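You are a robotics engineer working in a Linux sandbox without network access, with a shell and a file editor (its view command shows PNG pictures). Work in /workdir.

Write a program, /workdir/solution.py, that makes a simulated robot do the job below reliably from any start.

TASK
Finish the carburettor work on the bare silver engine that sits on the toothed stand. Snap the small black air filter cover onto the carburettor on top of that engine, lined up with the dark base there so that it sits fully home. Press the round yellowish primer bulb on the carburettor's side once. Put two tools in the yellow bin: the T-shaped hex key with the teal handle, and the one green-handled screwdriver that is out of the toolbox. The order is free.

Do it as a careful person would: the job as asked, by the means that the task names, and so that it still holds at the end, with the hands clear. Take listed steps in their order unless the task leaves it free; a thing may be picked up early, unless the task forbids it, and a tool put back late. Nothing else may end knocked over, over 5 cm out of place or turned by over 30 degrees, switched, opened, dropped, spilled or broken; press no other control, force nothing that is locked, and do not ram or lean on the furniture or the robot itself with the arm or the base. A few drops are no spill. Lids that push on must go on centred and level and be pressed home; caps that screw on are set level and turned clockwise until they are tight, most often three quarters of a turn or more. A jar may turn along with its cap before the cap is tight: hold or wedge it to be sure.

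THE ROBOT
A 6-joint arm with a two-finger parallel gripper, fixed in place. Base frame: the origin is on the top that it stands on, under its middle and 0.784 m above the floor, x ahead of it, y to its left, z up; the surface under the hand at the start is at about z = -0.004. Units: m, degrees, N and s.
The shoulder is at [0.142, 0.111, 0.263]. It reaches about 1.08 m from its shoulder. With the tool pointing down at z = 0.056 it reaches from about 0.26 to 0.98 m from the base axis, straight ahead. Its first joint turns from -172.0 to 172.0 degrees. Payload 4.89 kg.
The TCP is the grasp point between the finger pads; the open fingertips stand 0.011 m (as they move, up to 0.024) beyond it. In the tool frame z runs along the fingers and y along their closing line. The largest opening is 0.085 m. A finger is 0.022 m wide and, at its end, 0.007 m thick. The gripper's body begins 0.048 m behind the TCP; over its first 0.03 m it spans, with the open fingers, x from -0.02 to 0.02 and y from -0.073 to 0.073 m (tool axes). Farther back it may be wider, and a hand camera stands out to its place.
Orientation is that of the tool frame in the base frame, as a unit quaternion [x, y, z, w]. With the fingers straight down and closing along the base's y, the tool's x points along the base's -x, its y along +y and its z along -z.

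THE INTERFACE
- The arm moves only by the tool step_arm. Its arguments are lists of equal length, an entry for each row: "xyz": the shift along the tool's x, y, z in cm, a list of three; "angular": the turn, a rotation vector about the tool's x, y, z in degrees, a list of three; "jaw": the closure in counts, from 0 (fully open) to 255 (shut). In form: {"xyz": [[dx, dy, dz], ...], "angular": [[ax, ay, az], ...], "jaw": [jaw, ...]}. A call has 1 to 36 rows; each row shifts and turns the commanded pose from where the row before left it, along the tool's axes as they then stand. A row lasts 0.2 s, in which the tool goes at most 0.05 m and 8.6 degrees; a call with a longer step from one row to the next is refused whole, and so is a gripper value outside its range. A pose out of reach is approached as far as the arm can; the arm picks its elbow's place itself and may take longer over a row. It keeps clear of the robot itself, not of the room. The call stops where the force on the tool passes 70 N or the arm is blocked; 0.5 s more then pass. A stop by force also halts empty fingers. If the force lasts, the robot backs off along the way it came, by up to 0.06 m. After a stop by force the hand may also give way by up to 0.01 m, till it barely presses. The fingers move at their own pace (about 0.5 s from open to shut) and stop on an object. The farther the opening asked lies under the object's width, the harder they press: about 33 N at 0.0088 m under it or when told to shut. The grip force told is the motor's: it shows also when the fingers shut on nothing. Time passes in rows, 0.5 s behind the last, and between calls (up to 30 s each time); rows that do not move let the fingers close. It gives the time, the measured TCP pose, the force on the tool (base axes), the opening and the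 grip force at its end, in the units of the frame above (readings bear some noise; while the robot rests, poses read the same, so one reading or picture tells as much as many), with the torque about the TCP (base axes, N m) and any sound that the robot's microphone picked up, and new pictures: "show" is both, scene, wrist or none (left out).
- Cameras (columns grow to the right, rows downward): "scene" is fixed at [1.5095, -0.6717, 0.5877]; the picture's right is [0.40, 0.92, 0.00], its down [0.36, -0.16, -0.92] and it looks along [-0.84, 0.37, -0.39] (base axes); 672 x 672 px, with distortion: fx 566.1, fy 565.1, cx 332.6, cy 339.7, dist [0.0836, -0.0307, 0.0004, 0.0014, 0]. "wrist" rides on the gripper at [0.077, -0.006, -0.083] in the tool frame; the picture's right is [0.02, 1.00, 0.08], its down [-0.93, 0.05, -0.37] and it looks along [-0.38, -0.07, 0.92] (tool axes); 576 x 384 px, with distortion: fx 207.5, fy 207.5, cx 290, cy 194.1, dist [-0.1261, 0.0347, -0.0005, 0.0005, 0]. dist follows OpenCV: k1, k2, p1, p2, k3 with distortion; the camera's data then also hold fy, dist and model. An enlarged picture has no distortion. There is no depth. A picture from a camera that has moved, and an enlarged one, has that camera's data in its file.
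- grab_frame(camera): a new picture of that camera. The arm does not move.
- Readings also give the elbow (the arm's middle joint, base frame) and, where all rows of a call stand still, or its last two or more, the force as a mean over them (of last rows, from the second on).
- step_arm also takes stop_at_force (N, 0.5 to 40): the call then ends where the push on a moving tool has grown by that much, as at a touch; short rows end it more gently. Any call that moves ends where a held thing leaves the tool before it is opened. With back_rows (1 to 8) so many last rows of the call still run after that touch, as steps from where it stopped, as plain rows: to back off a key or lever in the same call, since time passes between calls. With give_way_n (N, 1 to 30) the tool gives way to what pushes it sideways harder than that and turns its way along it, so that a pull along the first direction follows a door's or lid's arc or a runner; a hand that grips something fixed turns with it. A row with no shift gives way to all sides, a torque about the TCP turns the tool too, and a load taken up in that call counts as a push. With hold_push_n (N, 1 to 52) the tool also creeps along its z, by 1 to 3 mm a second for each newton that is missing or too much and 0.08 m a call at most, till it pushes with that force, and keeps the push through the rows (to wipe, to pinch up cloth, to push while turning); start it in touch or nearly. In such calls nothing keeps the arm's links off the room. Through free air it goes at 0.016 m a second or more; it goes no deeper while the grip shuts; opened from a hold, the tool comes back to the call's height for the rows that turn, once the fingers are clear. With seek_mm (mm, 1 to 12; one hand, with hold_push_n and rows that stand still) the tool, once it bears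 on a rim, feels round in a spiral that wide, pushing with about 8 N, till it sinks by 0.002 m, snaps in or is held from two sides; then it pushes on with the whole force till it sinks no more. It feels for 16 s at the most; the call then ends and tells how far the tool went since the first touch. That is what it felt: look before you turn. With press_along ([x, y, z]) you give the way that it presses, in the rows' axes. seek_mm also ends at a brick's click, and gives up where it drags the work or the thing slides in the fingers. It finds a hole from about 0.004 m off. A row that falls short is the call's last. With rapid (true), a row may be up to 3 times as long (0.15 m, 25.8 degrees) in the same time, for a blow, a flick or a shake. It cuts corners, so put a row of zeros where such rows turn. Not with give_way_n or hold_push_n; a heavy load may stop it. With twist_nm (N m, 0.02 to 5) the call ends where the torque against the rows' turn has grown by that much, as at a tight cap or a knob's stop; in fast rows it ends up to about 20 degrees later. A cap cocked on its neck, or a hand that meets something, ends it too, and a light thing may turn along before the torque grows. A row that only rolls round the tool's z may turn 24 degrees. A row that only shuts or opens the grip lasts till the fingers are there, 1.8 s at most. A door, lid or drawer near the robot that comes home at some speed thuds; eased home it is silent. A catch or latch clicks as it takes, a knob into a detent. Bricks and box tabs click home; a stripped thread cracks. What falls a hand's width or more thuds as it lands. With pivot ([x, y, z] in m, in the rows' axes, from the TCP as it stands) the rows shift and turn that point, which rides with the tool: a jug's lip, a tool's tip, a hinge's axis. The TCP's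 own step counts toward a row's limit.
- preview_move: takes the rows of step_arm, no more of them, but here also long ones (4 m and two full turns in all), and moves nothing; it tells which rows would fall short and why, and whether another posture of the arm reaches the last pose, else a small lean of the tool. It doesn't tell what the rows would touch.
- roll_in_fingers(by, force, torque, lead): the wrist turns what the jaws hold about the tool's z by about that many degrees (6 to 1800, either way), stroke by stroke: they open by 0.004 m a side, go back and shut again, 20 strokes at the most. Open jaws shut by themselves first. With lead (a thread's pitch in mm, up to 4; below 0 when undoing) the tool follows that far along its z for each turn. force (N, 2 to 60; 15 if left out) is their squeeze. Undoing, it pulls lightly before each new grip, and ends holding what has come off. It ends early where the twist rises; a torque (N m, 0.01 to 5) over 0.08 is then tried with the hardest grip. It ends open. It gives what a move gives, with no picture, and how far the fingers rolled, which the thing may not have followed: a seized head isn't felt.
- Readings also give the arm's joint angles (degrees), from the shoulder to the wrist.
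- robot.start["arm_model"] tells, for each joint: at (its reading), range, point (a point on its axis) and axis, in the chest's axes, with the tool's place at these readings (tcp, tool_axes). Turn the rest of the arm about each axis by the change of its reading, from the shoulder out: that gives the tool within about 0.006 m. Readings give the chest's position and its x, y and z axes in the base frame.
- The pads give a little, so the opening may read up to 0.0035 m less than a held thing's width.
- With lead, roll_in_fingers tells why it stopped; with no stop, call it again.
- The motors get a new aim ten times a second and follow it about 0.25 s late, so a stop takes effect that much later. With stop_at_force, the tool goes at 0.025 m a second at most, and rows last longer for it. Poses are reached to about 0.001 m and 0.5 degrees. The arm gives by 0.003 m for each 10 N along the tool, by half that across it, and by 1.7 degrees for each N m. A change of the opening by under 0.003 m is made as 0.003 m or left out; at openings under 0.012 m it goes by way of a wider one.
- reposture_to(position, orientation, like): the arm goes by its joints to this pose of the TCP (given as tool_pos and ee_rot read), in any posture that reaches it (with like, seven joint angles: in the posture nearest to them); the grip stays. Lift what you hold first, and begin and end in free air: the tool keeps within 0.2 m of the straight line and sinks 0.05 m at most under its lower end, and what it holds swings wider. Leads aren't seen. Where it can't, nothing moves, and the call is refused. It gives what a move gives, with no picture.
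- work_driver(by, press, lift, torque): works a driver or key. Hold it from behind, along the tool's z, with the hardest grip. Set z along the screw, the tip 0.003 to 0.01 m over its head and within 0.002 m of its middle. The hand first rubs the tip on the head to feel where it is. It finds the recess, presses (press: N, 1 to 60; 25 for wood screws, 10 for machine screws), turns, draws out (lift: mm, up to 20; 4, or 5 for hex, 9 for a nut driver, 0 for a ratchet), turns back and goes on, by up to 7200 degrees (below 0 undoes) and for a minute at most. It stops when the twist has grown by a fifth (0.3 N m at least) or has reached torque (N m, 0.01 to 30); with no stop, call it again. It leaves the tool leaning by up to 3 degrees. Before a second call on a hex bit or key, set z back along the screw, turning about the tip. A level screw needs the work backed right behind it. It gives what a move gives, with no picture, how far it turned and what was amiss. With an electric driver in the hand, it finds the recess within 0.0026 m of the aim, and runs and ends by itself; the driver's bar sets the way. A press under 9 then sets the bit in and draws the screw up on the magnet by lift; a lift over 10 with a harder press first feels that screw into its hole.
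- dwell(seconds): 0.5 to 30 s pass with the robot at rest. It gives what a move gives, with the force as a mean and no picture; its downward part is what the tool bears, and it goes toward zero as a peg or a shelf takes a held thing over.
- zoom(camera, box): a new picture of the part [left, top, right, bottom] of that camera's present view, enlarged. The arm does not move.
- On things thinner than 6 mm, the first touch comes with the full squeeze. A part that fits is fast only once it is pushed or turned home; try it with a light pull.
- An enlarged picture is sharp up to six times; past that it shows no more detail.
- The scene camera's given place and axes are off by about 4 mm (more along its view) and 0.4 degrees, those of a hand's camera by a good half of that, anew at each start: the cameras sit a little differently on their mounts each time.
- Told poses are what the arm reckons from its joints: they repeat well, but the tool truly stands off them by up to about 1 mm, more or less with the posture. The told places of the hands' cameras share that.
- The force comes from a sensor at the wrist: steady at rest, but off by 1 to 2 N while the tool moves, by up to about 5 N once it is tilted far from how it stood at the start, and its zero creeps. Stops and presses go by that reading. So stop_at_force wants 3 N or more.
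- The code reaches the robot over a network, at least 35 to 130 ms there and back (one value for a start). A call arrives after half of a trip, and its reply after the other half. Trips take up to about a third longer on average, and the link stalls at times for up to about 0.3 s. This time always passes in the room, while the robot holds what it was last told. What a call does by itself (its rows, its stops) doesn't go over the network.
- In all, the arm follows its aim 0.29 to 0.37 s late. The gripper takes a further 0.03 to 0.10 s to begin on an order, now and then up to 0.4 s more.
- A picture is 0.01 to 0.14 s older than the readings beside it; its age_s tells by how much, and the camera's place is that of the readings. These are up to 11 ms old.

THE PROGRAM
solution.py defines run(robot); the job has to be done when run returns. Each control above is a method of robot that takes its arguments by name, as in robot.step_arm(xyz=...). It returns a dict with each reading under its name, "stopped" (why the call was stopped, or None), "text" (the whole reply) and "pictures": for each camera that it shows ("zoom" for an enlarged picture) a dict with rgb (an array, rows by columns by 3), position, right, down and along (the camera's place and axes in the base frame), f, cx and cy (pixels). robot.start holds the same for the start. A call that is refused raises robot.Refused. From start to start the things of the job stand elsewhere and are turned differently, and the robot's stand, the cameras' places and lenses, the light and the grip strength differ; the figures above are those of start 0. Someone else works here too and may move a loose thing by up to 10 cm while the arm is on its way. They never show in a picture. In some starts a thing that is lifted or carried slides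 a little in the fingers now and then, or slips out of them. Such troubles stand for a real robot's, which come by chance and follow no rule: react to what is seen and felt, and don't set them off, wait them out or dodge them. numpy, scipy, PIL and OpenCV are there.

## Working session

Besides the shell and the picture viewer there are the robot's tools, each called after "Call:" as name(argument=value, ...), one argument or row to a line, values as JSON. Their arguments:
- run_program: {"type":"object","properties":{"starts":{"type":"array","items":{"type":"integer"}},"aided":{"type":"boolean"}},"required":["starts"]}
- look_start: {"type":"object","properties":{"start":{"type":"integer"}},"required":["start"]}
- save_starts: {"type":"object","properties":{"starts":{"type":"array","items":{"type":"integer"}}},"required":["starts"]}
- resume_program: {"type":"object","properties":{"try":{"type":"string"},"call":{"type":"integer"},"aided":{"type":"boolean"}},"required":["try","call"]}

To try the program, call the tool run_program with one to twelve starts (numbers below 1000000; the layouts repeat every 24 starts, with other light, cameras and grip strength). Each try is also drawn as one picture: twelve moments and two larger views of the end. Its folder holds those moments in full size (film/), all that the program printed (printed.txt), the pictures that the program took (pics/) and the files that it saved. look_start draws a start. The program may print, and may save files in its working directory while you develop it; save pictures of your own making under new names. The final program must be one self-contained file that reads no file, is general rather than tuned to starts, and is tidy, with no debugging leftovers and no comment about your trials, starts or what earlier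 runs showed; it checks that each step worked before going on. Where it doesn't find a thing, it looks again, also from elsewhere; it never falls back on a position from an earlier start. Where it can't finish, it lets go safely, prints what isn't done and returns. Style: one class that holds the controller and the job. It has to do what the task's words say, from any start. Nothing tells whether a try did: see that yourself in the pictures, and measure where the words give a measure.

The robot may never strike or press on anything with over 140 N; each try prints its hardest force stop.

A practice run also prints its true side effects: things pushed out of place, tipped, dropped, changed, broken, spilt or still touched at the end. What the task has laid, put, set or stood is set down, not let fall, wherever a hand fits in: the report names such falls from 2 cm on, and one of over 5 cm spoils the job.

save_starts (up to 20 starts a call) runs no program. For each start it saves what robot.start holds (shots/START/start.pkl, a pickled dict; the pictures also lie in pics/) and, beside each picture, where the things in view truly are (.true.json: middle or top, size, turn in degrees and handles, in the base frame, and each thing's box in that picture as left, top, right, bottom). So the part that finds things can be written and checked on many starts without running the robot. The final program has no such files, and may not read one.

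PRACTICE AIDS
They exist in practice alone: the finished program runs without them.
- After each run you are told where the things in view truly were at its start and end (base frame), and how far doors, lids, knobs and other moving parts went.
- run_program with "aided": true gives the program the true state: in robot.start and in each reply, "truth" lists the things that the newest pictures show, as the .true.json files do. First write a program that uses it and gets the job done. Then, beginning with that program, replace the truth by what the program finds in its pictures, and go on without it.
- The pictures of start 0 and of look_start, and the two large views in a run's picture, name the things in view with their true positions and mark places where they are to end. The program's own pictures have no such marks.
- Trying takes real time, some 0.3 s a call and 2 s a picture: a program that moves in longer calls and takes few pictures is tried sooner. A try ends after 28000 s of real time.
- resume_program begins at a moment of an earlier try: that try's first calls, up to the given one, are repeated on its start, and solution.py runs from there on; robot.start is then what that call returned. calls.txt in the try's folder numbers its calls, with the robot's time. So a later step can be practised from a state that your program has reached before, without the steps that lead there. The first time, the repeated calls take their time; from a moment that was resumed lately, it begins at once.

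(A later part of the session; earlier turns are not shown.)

View /workdir/v/sc0.png

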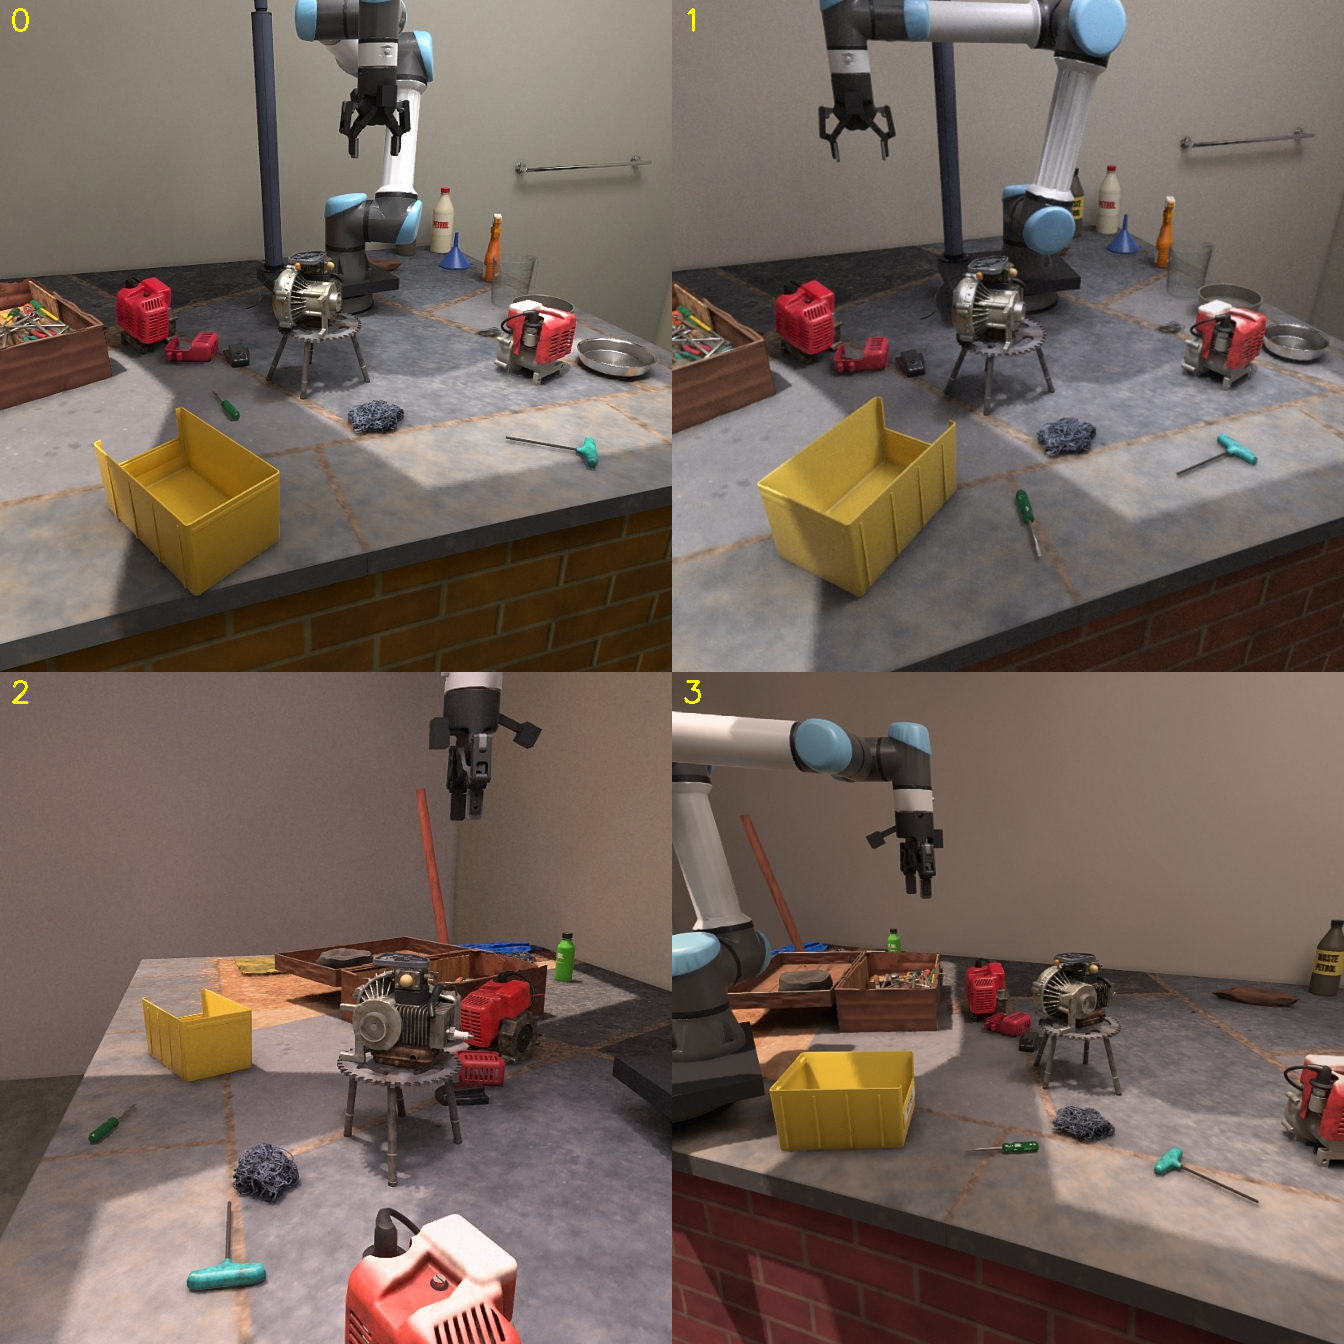

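View /workdir/v/wr0.png

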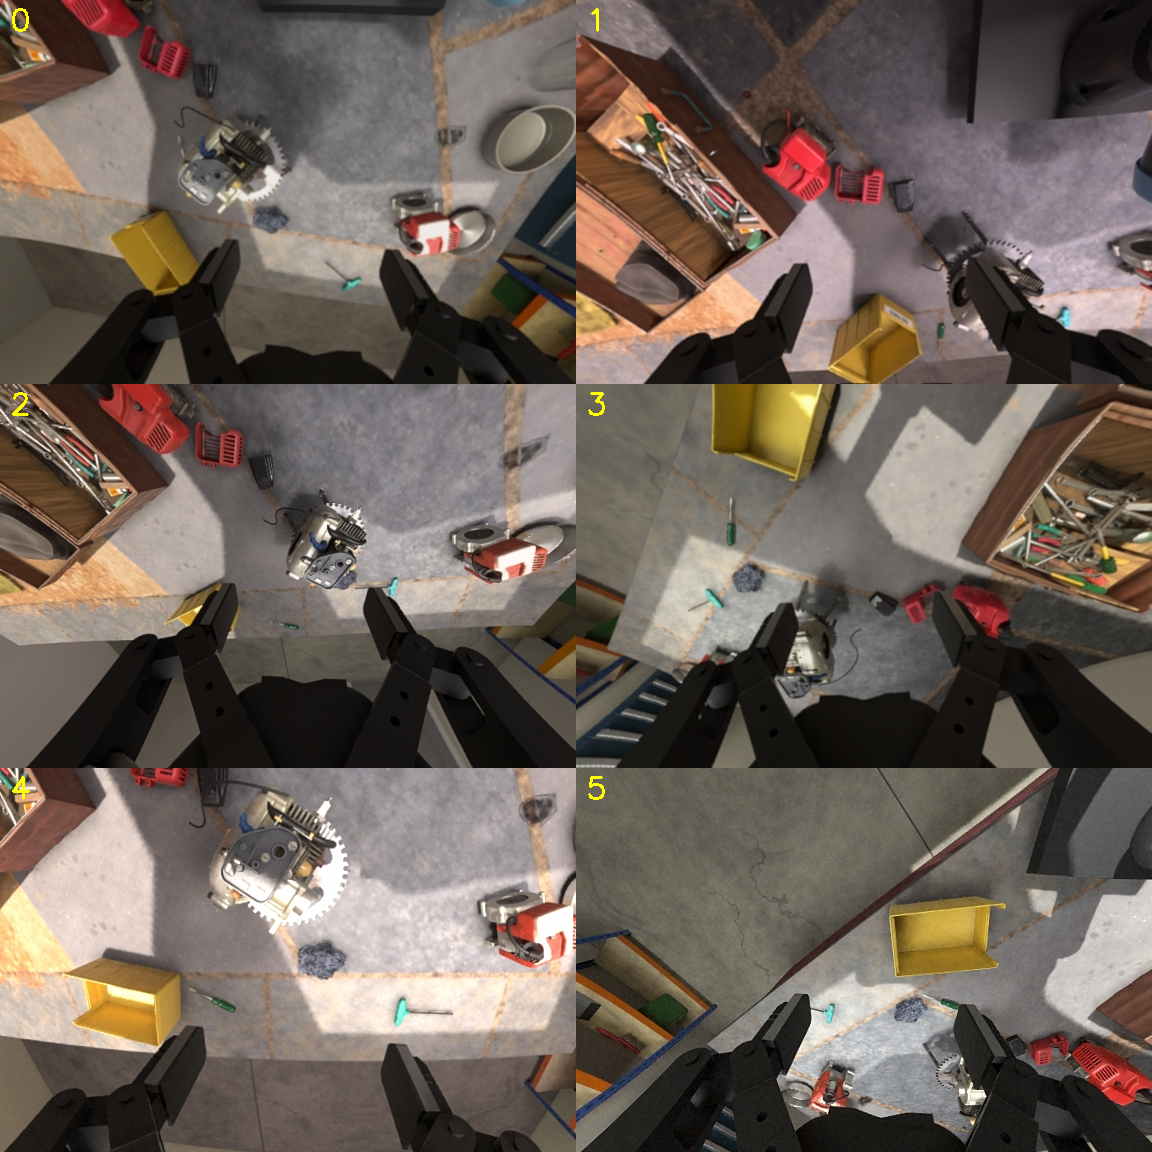

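View /workdir/v/sc1.png

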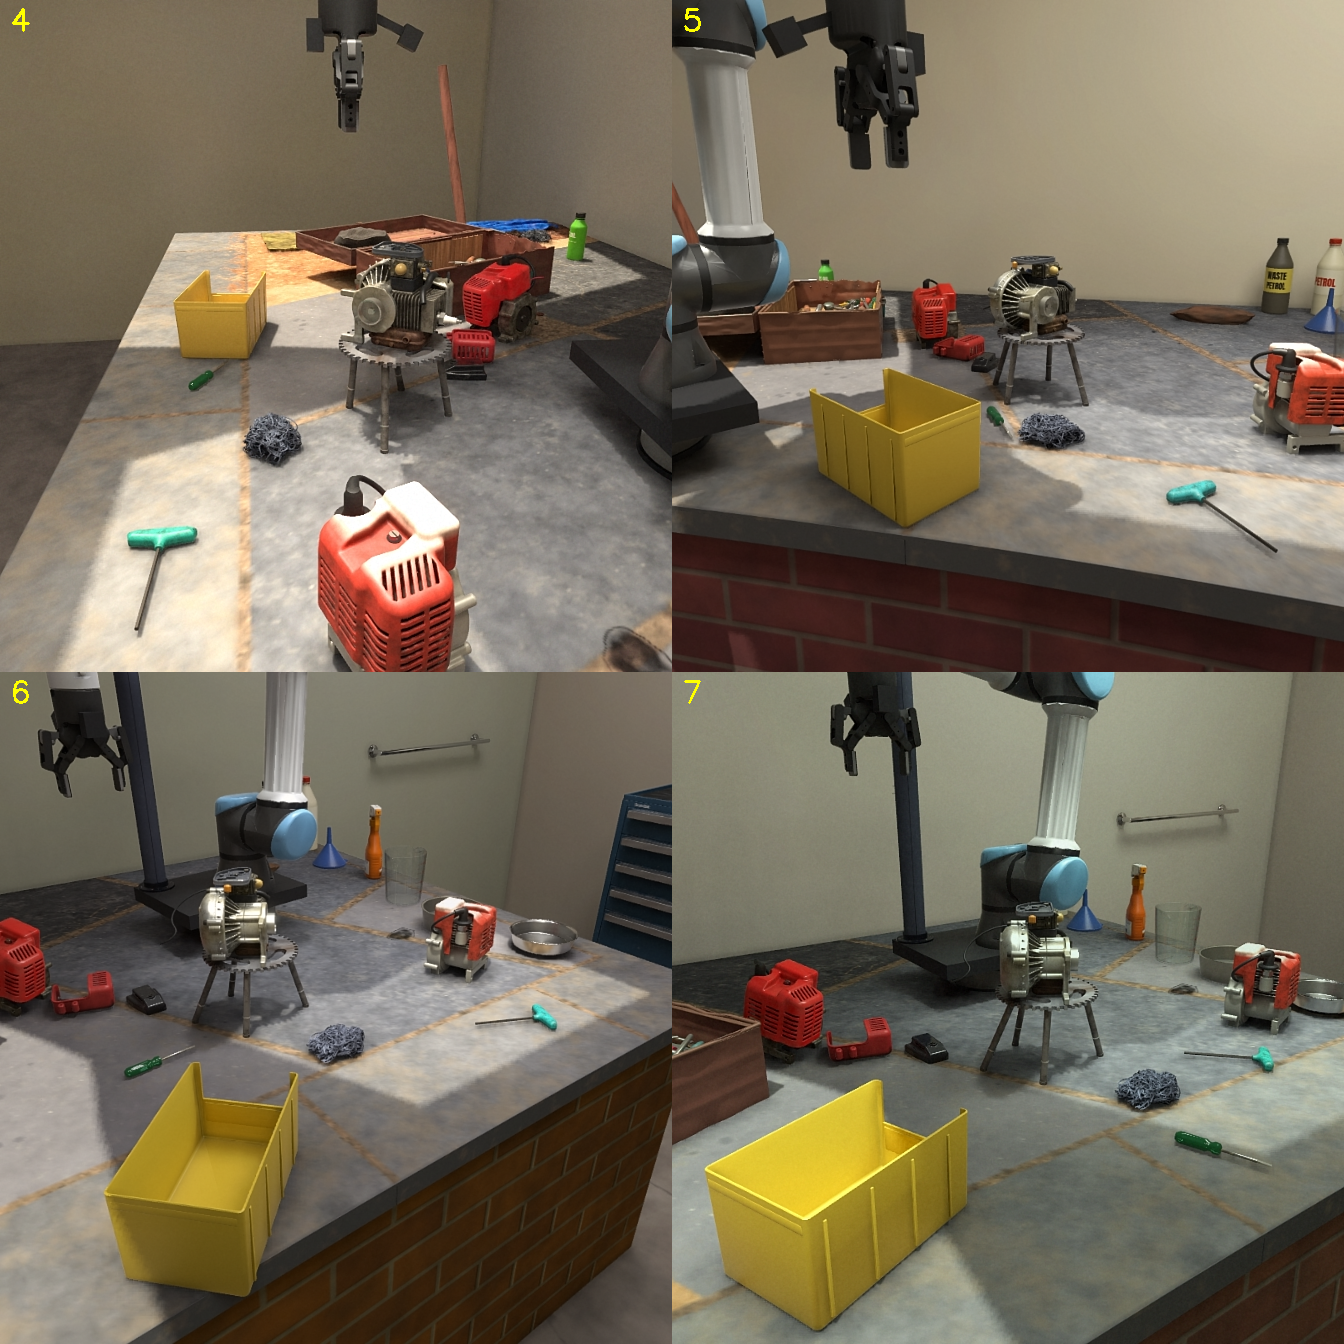

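View /workdir/v/sc2.png

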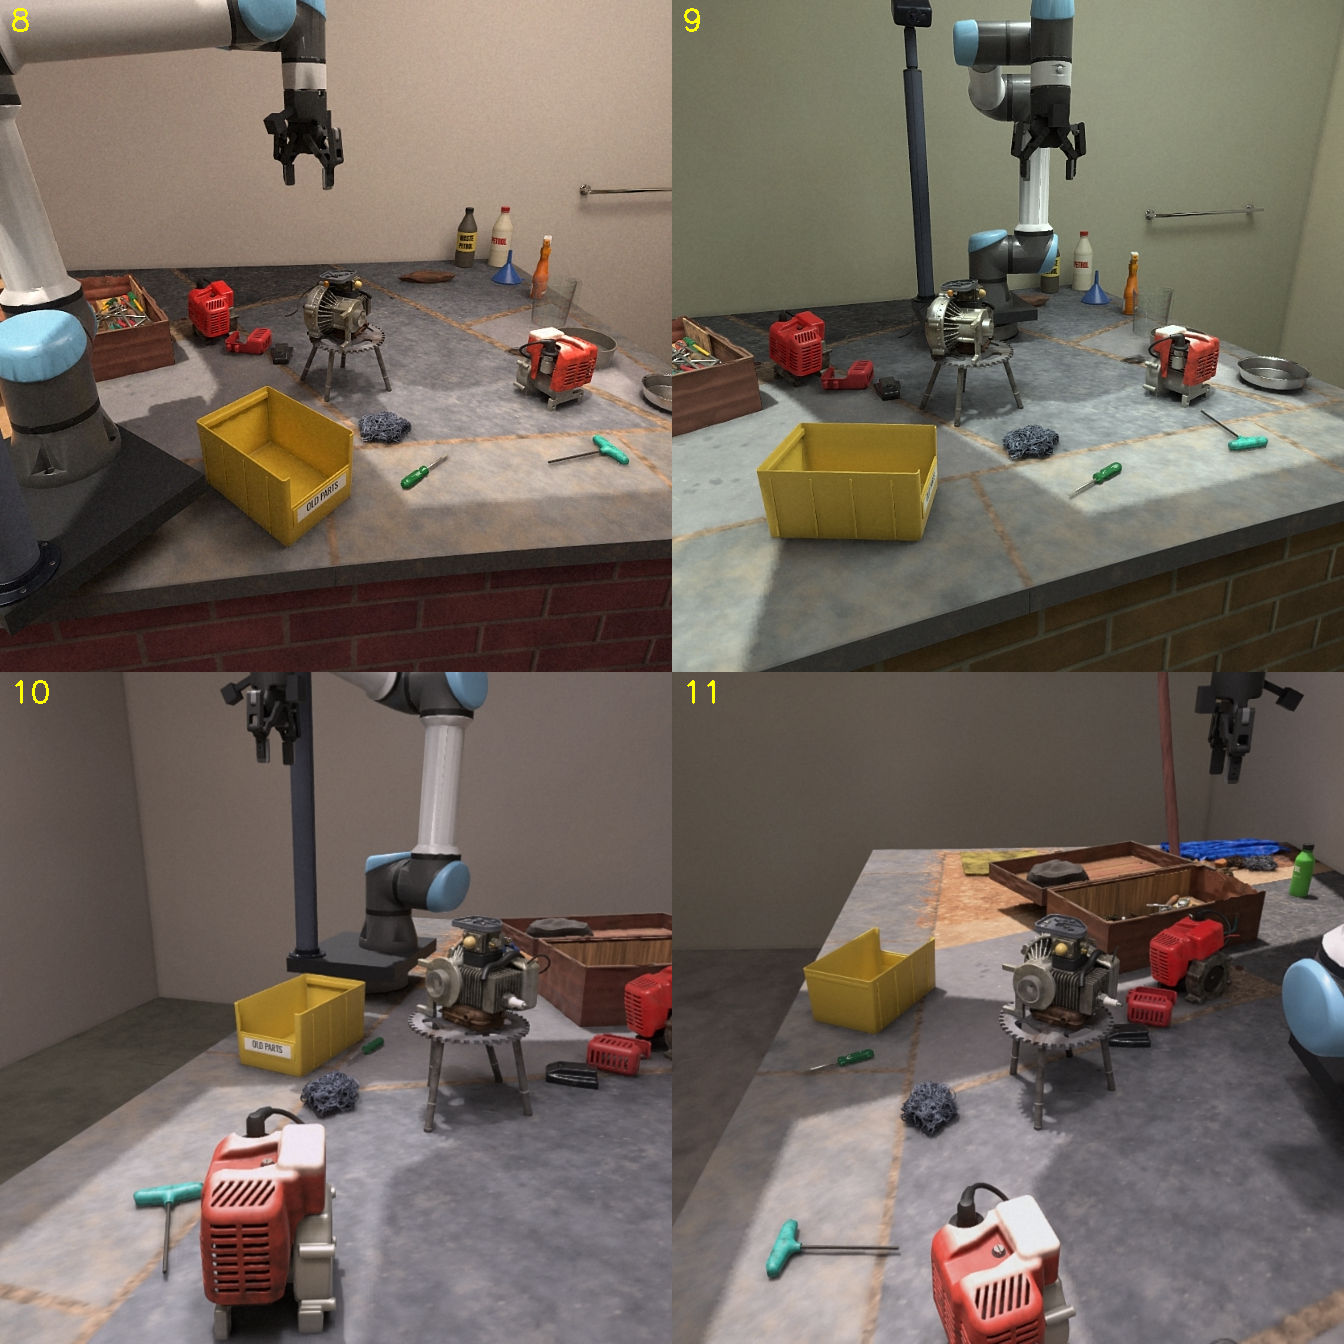

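View /workdir/v/sc3.png

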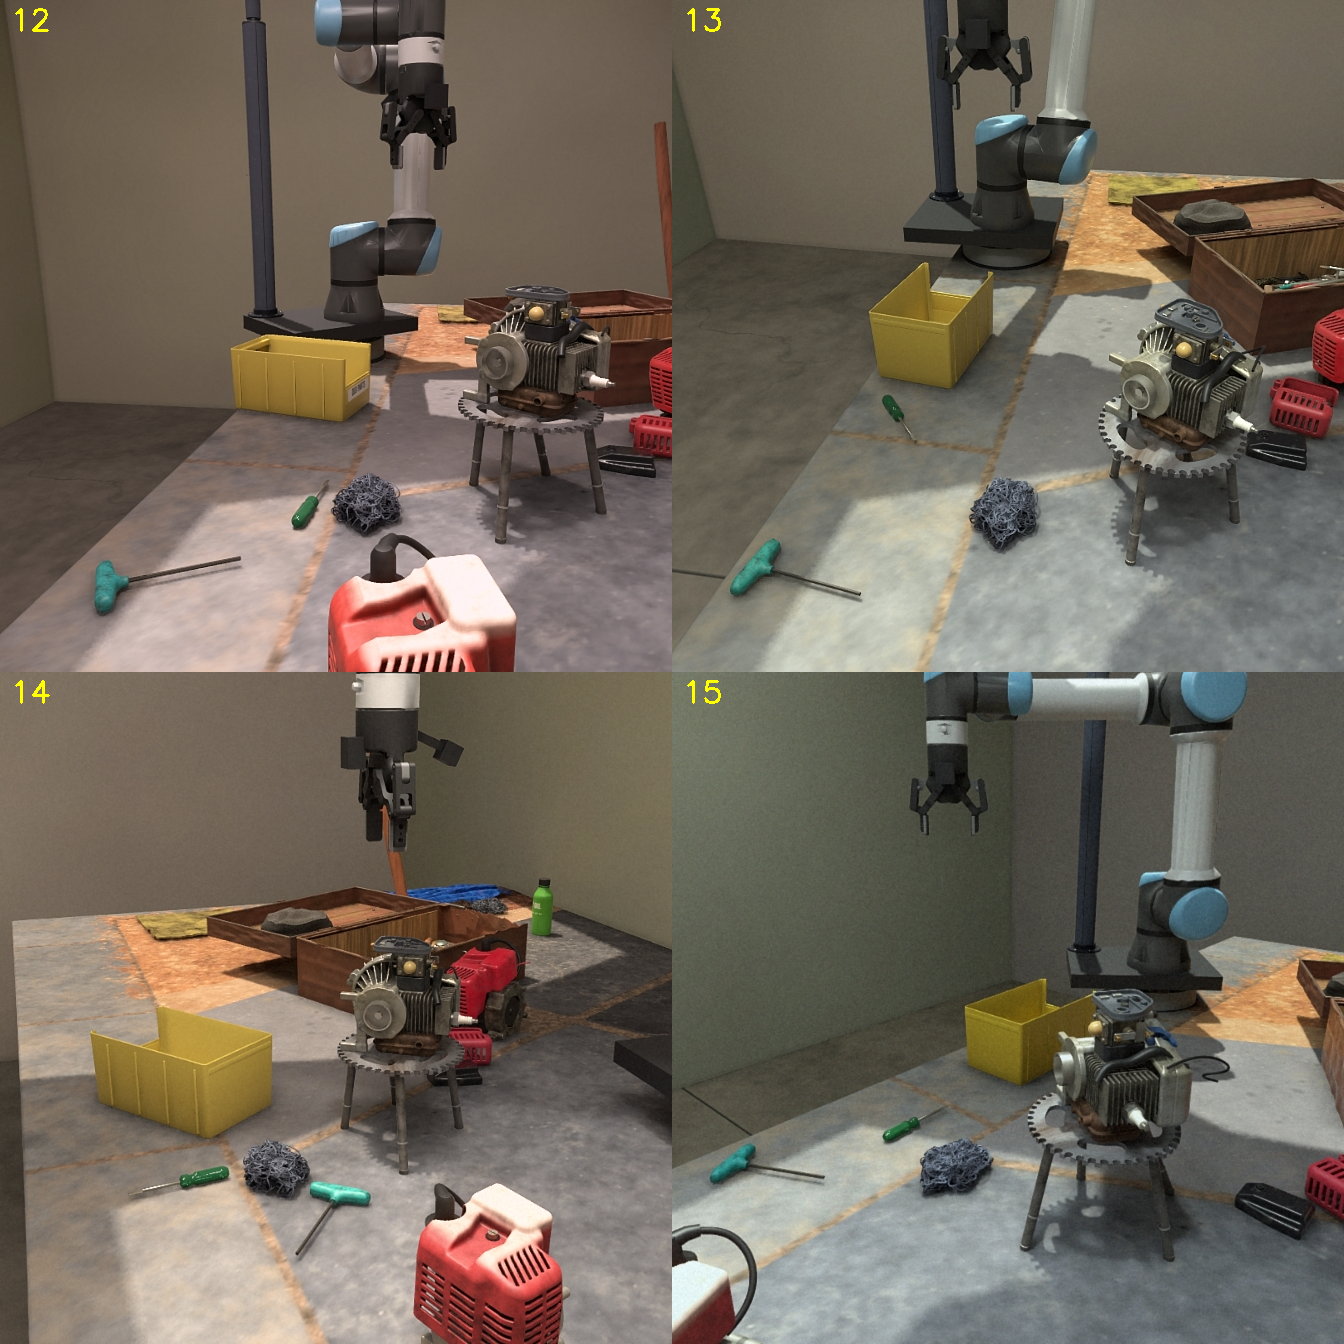

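View /workdir/v/sc4.png

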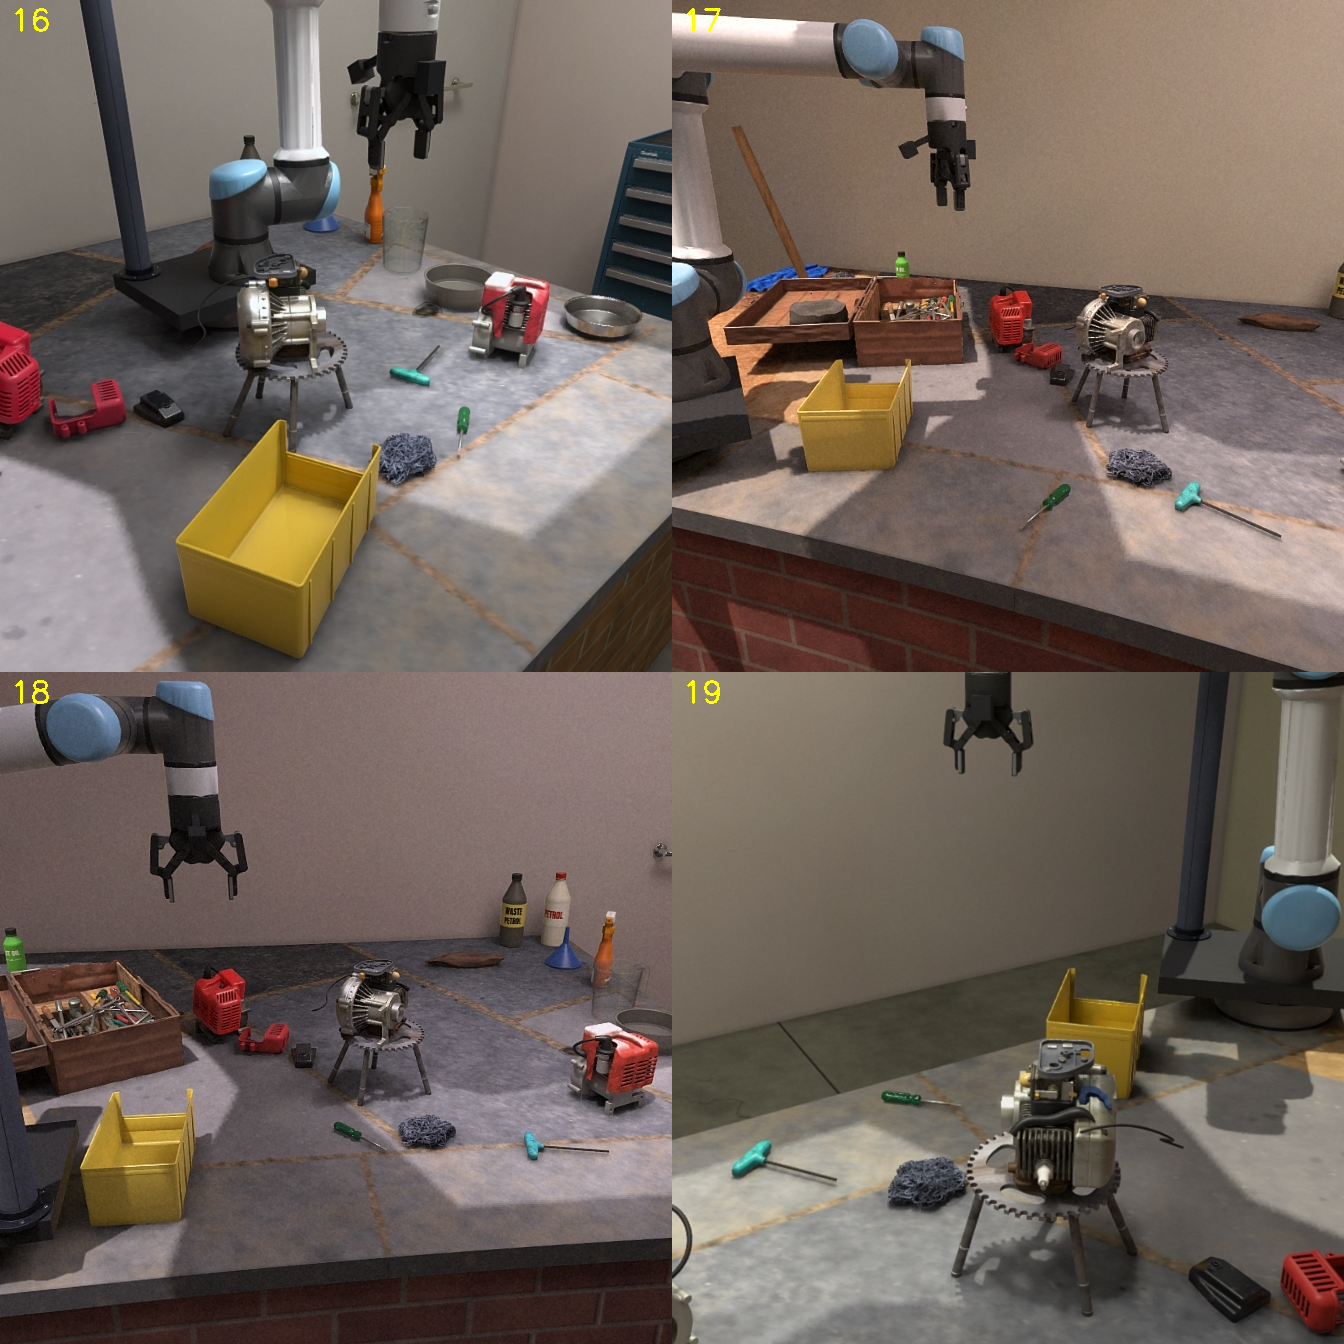

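View /workdir/v/sc5.png

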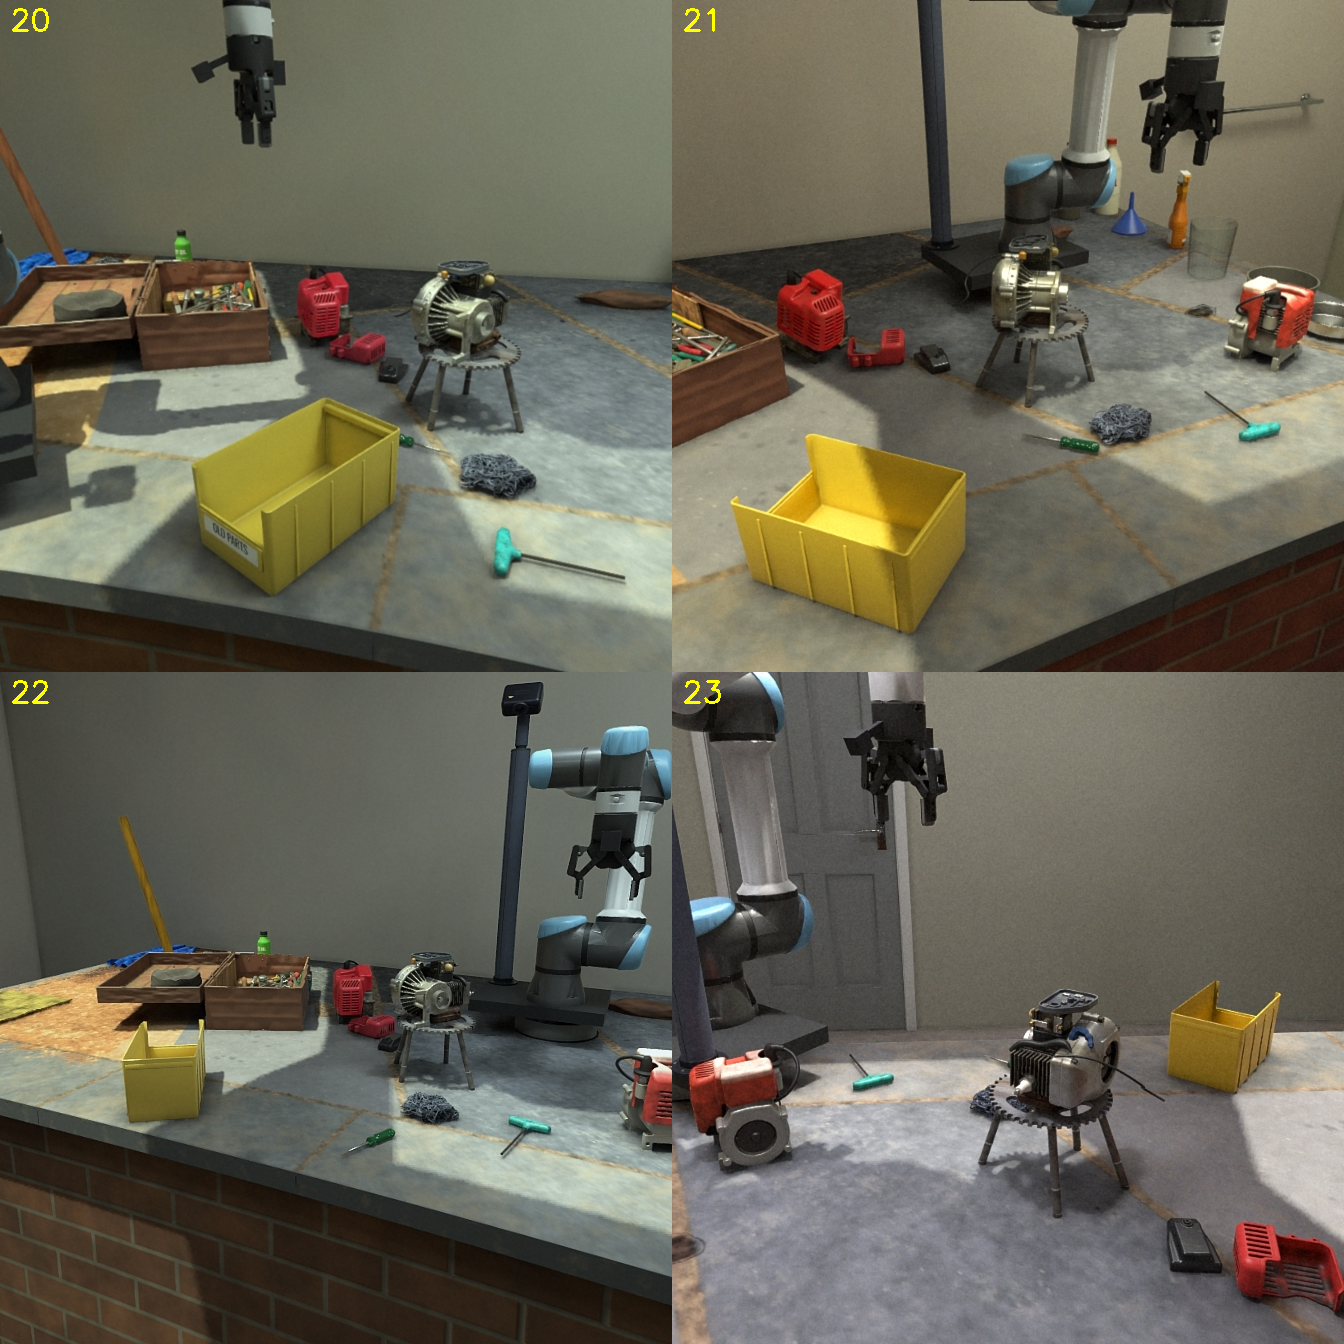

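```bash
cd /workdir; python3 -c "
import pickle,numpy as np
from scipy.spatial.transform import Rotation as R
for s in range(24):
    d=pickle.load(open(f'shots/{s}/start.pkl','rb'))
    m=d['arm_model'];w=d['pictures']['wrist']
    Rt=R.from_quat(d['ee_rot']).as_matrix()
    print(s,d['chest position'],m['point'][0],m['at'],np.round(Rt.T@(w['position']-d['tool_pos']),3),np.round(Rt.T@w['along'],2),np.round(Rt.T@w['right'],2),w['dist'][:2], m['range'][0])
"
cat > solution.py <<'E'
import numpy as np, cv2, pickle
from scipy.spatial.transform import Rotation as Rot

def down(yaw):
    return Rot.from_euler('z',yaw,degrees=True).as_matrix()@np.diag([-1.,1,-1])
class J:
    def __init__(s,robot):
        s.r=robot; s.last=robot.start; s.jaw=0; s.n=0
        s.p=np.array(s.last['tool_pos']); s.R=Rot.from_quat(s.last['ee_rot']).as_matrix()
        w=s.last['pictures']['wrist']
        s.cp=s.R.T@(w['position']-s.p); s.cR=s.R.T@np.array([w['right'],w['down'],w['along']]).T
    def move(s,p,R=None,step=0.045,**kw):
        R=s.R if R is None else R; p=np.array(p,float)
        rv=Rot.from_matrix(s.R.T@R).as_rotvec()
        n=int(max(1,np.ceil(np.linalg.norm(p-s.p)/step),np.ceil(np.degrees(np.linalg.norm(rv))/8)))
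        xyz=[];ang=[];Rc=s.R
        for i in range(n):
            xyz.append((Rc.T@(p-s.p)/n*100).tolist()); ang.append(np.degrees(rv/n).tolist()); Rc=Rc@Rot.from_rotvec(rv/n).as_matrix()
        s.last=s.r.step_arm(xyz=xyz,angular=ang,jaw=[s.jaw]*n,**kw)
        s.p=np.array(s.last['tool_pos']); s.R=Rot.from_quat(s.last['ee_rot']).as_matrix()
        print('move',np.round(p,4),np.round(s.p-p,4),np.round(Rot.from_matrix(s.R.T@R).as_rotvec(degrees=True),2),s.last['stopped'])
        return s.last
    def save(s,r,name):
        pickle.dump(r,open(f'{name}.pkl','wb'))
    def zoom(s,P,half,name):
        Rc=s.R@s.cR; c=s.p+s.R@s.cp; w=s.r.start['pictures']['wrist']
        q=Rc.T@(np.array(P)-c); x=q[:2]/q[2]; r2=x@x; x=x*(1+w['dist'][0]*r2+w['dist'][1]*r2*r2)
        u=x*w['f']+[w['cx'],w['cy']]; h=half/q[2]*w['f']
        r=s.r.zoom(camera='wrist',box=[int(u[0]-h),int(u[1]-h),int(u[0]+h),int(u[1]+h)])
        print(r['text']); print({k:(v if k!='rgb' else v.shape) for k,v in r['pictures']['zoom'].items()}, u,h)
        s.save(r,name); return r
def run(robot):
    j=J(robot)
    C=np.array([0.447,-0.259,0.284])
    R=down(0)
    r=j.move(C+[0,0,0.16]-R@j.cp-[0.03,0,0],R,show='wrist'); j.save(r,'a'); print(r['text']); print(r.keys())
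    j.zoom(C,0.065,'az')
    K=np.array([0.315,-0.39,0.02])
    r=j.move([0.33,-0.42,0.36],down(-60),show='wrist'); j.save(r,'b'); print([t['name'] for t in r['truth']])
    j.zoom(K,0.1,'bz')
    r=j.move([0.34,-0.45,0.2],down(-60),show='wrist'); j.save(r,'c'); print([t for t in r['truth']])
    j.zoom(K,0.08,'cz')
E
```

```text
0 [-0.0, 0.0001, 0.2629] [0.06, 0.0, 0.0] [-36.47, -17.22, 0.0, 99.48, 82.27, 90.02, -36.48] [ 0.076 -0.005 -0.084] [-0.38 -0.07  0.92] [0.02 1.   0.08] [-0.1261  0.0347] [-170.0, 170.0]
1 [0.0001, -0.0002, 0.2631] [0.06, 0.0, 0.0] [-87.0, -12.28, 0.0, 101.34, 89.11, 90.03, -87.11] [ 0.077  0.    -0.087] [-0.35 -0.06  0.94] [-0.07  1.    0.04] [-0.0921  0.0372] [-170.0, 170.0]
2 [-0.0001, -0.0001, 0.2629] [0.06, 0.0, 0.0] [-46.36, -13.16, 0.0, 95.29, 82.15, 90.06, -46.35] [ 0.08  -0.004 -0.088] [-0.51 -0.04  0.86] [0.01 1.   0.05] [-0.0763  0.0281] [-170.0, 170.0]
3 [0.0, 0.0001, 0.2631] [0.06, 0.0, 0.0] [-35.31, -7.74, 0.0, 101.13, 93.42, 90.04, -35.36] [ 0.076  0.004 -0.088] [-0.49 -0.07  0.87] [-0.1   0.99  0.02] [-0.1395  0.0441] [-170.0, 170.0]
4 [-0.0001, -0.0001, 0.263] [0.06, 0.0, 0.0] [-29.9, -1.08, 0.0, 88.29, 87.25, 90.04, -29.95] [ 0.08   0.002 -0.083] [-0.37 -0.04  0.93] [0.05 1.   0.07] [-0.114   0.0135] [-170.0, 170.0]
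5 [-0.0, -0.0, 0.2631] [0.06, 0.0, 0.0] [-85.25, 3.87, 0.0, 85.7, 89.58, 89.99, -85.28] [ 0.075 -0.001 -0.085] [-0.43 -0.04  0.9 ] [0.03 1.   0.06] [-0.089   0.0231] [-170.0, 170.0]
6 [0.0001, 0.0001, 0.263] [0.06, 0.0, 0.0] [-82.4, -6.34, 0.0, 99.74, 93.37, 89.93, -82.36] [ 0.075 -0.004 -0.081] [-0.49  0.02  0.87] [0.09 1.   0.03] [-0.0837  0.0157] [-170.0, 170.0]
7 [-0.0002, 0.0002, 0.263] [0.06, 0.0, 0.0] [-79.54, -8.78, 0.0, 89.69, 80.87, 90.14, -79.4] [ 0.081  0.005 -0.083] [-0.39 -0.03  0.92] [0.03 1.   0.04] [-0.0836  0.0237] [-170.0, 170.0]
8 [-0.0, -0.0001, 0.2629] [0.06, 0.0, 0.0] [-32.03, -3.65, 0.0, 85.78, 82.22, 89.97, -32.08] [ 0.082  0.002 -0.087] [-0.37 -0.01  0.93] [0.09 1.   0.05] [-0.0808  0.013 ] [-170.0, 170.0]
9 [-0.0001, -0.0001, 0.2631] [0.06, 0.0, 0.0] [-17.57, -0.33, 0.0, 82.48, 82.16, 90.0, -17.59] [ 0.075  0.007 -0.082] [-0.4   0.07  0.91] [ 0.07  1.   -0.05] [-0.141   0.0467] [-170.0, 170.0]
10 [-0.0001, -0.0002, 0.2631] [0.06, 0.0, 0.0] [-111.59, -3.65, 0.0, 81.93, 78.26, 90.01, -111.59] [ 0.074  0.    -0.083] [-0.39 -0.02  0.92] [-0.1   0.99 -0.02] [-0.1258  0.042 ] [-170.0, 170.0]
11 [-0.0001, -0.0001, 0.2629] [0.06, 0.0, 0.0] [-78.65, -10.91, 0.0, 96.24, 85.36, 90.01, -78.63] [ 0.077  0.001 -0.081] [-0.36  0.    0.93] [0.02 1.   0.  ] [-0.1297  0.0548] [-170.0, 170.0]
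12 [0.0001, 0.0001, 0.2631] [0.06, 0.0, 0.0] [-36.22, -9.1, 0.0, 97.52, 88.46, 89.96, -36.17] [ 0.077 -0.003 -0.085] [-0.46 -0.04  0.89] [-0.1   0.99 -0.  ] [-0.0858  0.0133] [-170.0, 170.0]
13 [-0.0001, 0.0001, 0.263] [0.06, 0.0, 0.0] [-12.89, -14.23, 0.0, 103.12, 89.04, 90.01, -12.89] [ 0.076  0.004 -0.083] [-0.4  -0.01  0.92] [-0.03  1.   -0.  ] [-0.1303  0.0438] [-170.0, 170.0]
14 [0.0001, 0.0, 0.263] [0.06, 0.0, 0.0] [-32.43, 0.42, 0.0, 90.39, 90.95, 89.99, -32.42] [ 0.08   0.006 -0.086] [-0.48  0.    0.88] [0.07 1.   0.03] [-0.1494  0.0277] [-170.0, 170.0]
15 [-0.0, -0.0, 0.2631] [0.06, 0.0, 0.0] [-77.53, 2.91, 0.0, 88.3, 91.13, 89.97, -77.46] [ 0.081 -0.001 -0.086] [-0.48  0.04  0.88] [-0.04  1.   -0.07] [-0.0975  0.0084] [-170.0, 170.0]
16 [0.0, 0.0001, 0.263] [0.06, 0.0, 0.0] [-22.48, -5.4, 0.0, 97.1, 91.72, 89.99, -22.49] [ 0.083  0.006 -0.085] [-0.45  0.02  0.89] [-0.01  1.   -0.02] [-0.1324  0.0395] [-170.0, 170.0]
17 [-0.0, -0.0001, 0.263] [0.06, 0.0, 0.0] [-27.4, 3.08, 0.0, 86.88, 89.94, 90.01, -27.32] [ 0.08   0.003 -0.084] [-0.43 -0.04  0.9 ] [-0.05  1.    0.02] [-0.1256  0.0309] [-170.0, 170.0]
18 [-0.0, 0.0001, 0.263] [0.06, 0.0, 0.0] [-99.87, -5.84, 0.0, 86.71, 80.83, 89.98, -99.84] [ 0.078  0.006 -0.087] [-0.37  0.03  0.93] [-0.03  1.   -0.04] [-0.1248  0.0347] [-170.0, 170.0]
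19 [-0.0002, 0.0, 0.2629] [0.06, 0.0, 0.0] [-89.37, 4.61, 0.0, 80.86, 85.5, 89.99, -89.37] [ 0.081 -0.    -0.084] [-0.49 -0.04  0.87] [-0.09  1.   -0.01] [-0.1377  0.0258] [-170.0, 170.0]
20 [-0.0, -0.0, 0.263] [0.06, 0.0, 0.0] [-14.69, -0.99, 0.0, 84.64, 83.62, 90.02, -14.73] [ 0.082 -0.001 -0.087] [-0.4  -0.06  0.91] [-0.12  0.99  0.02] [-0.126   0.0224] [-170.0, 170.0]
21 [-0.0, -0.0001, 0.2629] [0.06, 0.0, 0.0] [-22.64, 9.18, 0.0, 82.68, 91.86, 90.0, -22.62] [ 0.076  0.005 -0.084] [-0.48  0.02  0.88] [-0.    1.   -0.03] [-0.1357  0.0225] [-170.0, 170.0]
22 [-0.0001, -0.0001, 0.2633] [0.06, 0.0, 0.0] [-1.77, -10.01, 0.0, 100.16, 90.08, 90.02, -1.89] [ 0.077  0.001 -0.083] [-0.48 -0.04  0.88] [-0.09  1.   -0.01] [-0.0827 -0.0076] [-170.0, 170.0]
23 [-0.0, 0.0, 0.2629] [0.06, 0.0, 0.0] [-99.17, -3.04, 0.0, 82.51, 79.47, 90.0, -99.16] [ 0.076 -0.005 -0.082] [-0.51  0.04  0.86] [ 0.03  1.   -0.03] [-0.0811  0.0276] [-170.0, 170.0]
```

Call:
run_program(
  starts=[0],
  aided=true,
)

```text
start 0: the program ran to its end; ended at 6 s after 6 calls; force stops 0; side effects: none; picture: runs/003_start0/film.png
truly, at the start (base frame, m): carburettor middle [0.447, -0.259, 0.265], turned 48.0 degrees; primer bulb middle [0.465, -0.22, 0.262], slid to -0.0 (shut 0.0, open 0.006); four millimetre tee hex key middle [0.871, 0.029, 0.004], turned -132.0 degrees; parts bin middle [0.805, -0.599, 0.055], turned -68.0 degrees; short green screwdriver middle [0.485, -0.471, 0.004], turned -172.0 degrees; throttle lever middle [0.432, -0.221, 0.262], turned to -0.0 degrees (shut 0.0, open 60.0); right carburettor screw middle [0.44, -0.23, 0.262], turned 48.0 degrees; left carburettor screw middle [0.447, -0.259, 0.262], turned 48.0 degrees; choke lever middle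 [0.473, -0.286, 0.274], turned to 0.0 degrees (shut 0.0, open 40.0); intake block middle [0.444, -0.244, 0.237], turned 48.0 degrees; spark plug middle [0.396, -0.192, 0.185], turned 48.0 degrees; bare engine middle [0.452, -0.266, 0.201], turned 48.0 degrees; starter cup middle [0.466, -0.275, 0.197], turned to 0.0 degrees (shut 0.0, open 360.0); stop switch wire middle [0.363, -0.313, 0.207]; sprocket engine stand middle [0.453, -0.251, 0.066], turned 83.0 degrees
truly, at the end (base frame, m): carburettor middle [0.447, -0.259, 0.265], turned 48.0 degrees; primer bulb middle [0.465, -0.22, 0.262], slid to -0.0 (shut 0.0, open 0.006); four millimetre tee hex key middle [0.871, 0.029, 0.004], turned -132.0 degrees; parts bin middle [0.805, -0.599, 0.055], turned -68.0 degrees; short green screwdriver middle [0.485, -0.471, 0.004], turned -172.0 degrees; stop switch wire middle [0.363, -0.313, 0.207]; air filter cover middle [0.276, -0.386, 0.009], turned 84.0 degrees; bare engine middle [0.452, -0.266, 0.201], turned 48.0 degrees; starter cup middle [0.466, -0.275, 0.197], turned to 0.0 degrees (shut 0.0, open 360.0); slotted cylinder cover middle [0.215, -0.485, 0.022], turned 62.0 degrees; choke lever middle [0.473, -0.286, 0.274], turned to 0.0 degrees (shut 0.0, open 40.0); intake block middle [0.444, -0.244, 0.237], turned 48.0 degrees; sprocket engine stand middle [0.453, -0.251, 0.066], turned 83.0 degrees; engine cover middle [0.116, -0.561, 0.098], turned 25.0 degrees; red engine cover screw middle [0.109, -0.563, 0.13], turned 25.0 degrees; red engine middle [0.095, -0.563, 0.058], turned 25.0 degrees
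truly, parts that move: primer bulb slides from 0 (shut) to 6 (open) mm: -0 at the start, -0 to -0 on the way, -0 at the end; throttle lever turns from 0 (shut) to 60 (open) degrees: -0 at the start, -0 to -0 on the way, -0 at the end; choke lever turns from 0 (shut) to 40 (open) degrees: 0 at the start, 0 to 0 on the way, 0 at the end; starter cup turns from 0 (shut) to 360 (open) degrees: 0 at the start, 0 to 0 on the way, 0 at the end
, 'tilt': 0, 'foot_top_z': [-0.004, 0.013]}, {'name': 'parts bin', 'centre': [0.805, -0.599, 0.055], 'size': [0.148, 0.254, 0.119], 'yaw': -68.0, 'tilt': 0, 'foot_top_z': [-0.004, 0.114], 'handles': [[0.69, -0.644, 0.057]]}, {'name': 'short green screwdriver', 'centre': [0.485, -0.471, 0.004], 'size': [0.132, 0.019, 0.016], 'yaw': -172.0, 'tilt': 0, 'foot_top_z': [-0.004, 0.012]}, {'name': 'stop switch wire', 'centre': [0.363, -0.313, 0.207], 'corners': [[0.381, -0.229, 0.233], [0.369, -0.383, 0.159], [0.369, -0.383, 0.159], [0.381, -0.229, 0.233]], 'top_z': 0.237}, {'name': 'air filter cover', 'centre': [0.276, -0.386, 0.009], 'size': [0.064, 0.082, 0.027], 'yaw': 84.0, 'tilt': 0, 'foot_top_z': [-0.004, 0.023]}, {'name': 'bare engine', 'centre': [0.452, -0.266, 0.201], 'size': [0.119, 0.16, 0.13], 'yaw': 48.0, 'tilt': 0, 'foot_top_z': [0.136, 0.266]}, {'name': 'starter cup', 'centre': [0.466, -0.275, 0.197], 'handles': [[0.507, -0.228, 0.197]], 'moves': 'turns', 'axis': [0.66, 0.75, 0.0], 'pivot': [0.425, -0.321, 0.197], 'now': 0.0, 'shut_open': [0.0, 360.0]}, {'name': 'slotted cylinder cover', 'centre': [0.215, -0.485, 0.022], 'size': [0.113, 0.097, 0.052], 'yaw': 62.0, 'tilt': 0, 'foot_top_z': [-0.004, 0.048]}, {'name': 'choke lever', 'centre': [0.473, -0.286, 0.274], 'moves': 'turns', 'axis': [0.0, 0.0, 1.0], 'pivot': [0.459, -0.274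, 0.275], 'now': 0.0, 'shut_open': [0.0, 40.0]}, {'name': 'intake block', 'centre': [0.444, -0.244, 0.237], 'size': [0.049, 0.04, 0.02], 'yaw': 48.0, 'tilt': 0, 'foot_top_z': [0.227, 0.247]}, {'name': 'sprocket engine stand', 'centre': [0.453, -0.251, 0.066], 'size': [0.222, 0.193, 0.14], 'yaw': 83.0, 'tilt': 0, 'foot_top_z': [-0.004, 0.136]}, {'name': 'engine cover', 'centre': [0.116, -0.561, 0.098], 'size': [0.124, 0.11, 0.105], 'yaw': 25.0, 'tilt': 15, 'foot_top_z': [0.031, 0.165]}, {'name': 'red engine cover screw', 'centre': [0.109, -0.563, 0.13], 'size': [0.009, 0.009, 0.016], 'yaw': 25.0, 'tilt': 12, 'foot_top_z': [0.121, 0.139]}, {'name': 'red engine', 'centre': [0.095, -0.563, 0.058], 'size': [0.122, 0.104, 0.147], 'yaw': 25.0, 'tilt': 12, 'foot_top_z': [-0.027, 0.142]}]
2.64 times; it has an f, cx and cy of its own
{'position': array([ 0.2978, -0.3862,  0.2836]), 'right': array([ 0.8549,  0.5121, -0.083 ]), 'down': array([ 0.5033, -0.78  ,  0.3718]), 'along': array([ 0.1257, -0.3596, -0.9246]), 'f': 548.3, 'cx': 205.6, 'cy': 397.4, 'age_s': 0.016, 'rgb': (384, 576, 3)} [319.07288672 122.53694645] 67.16824084211738
```

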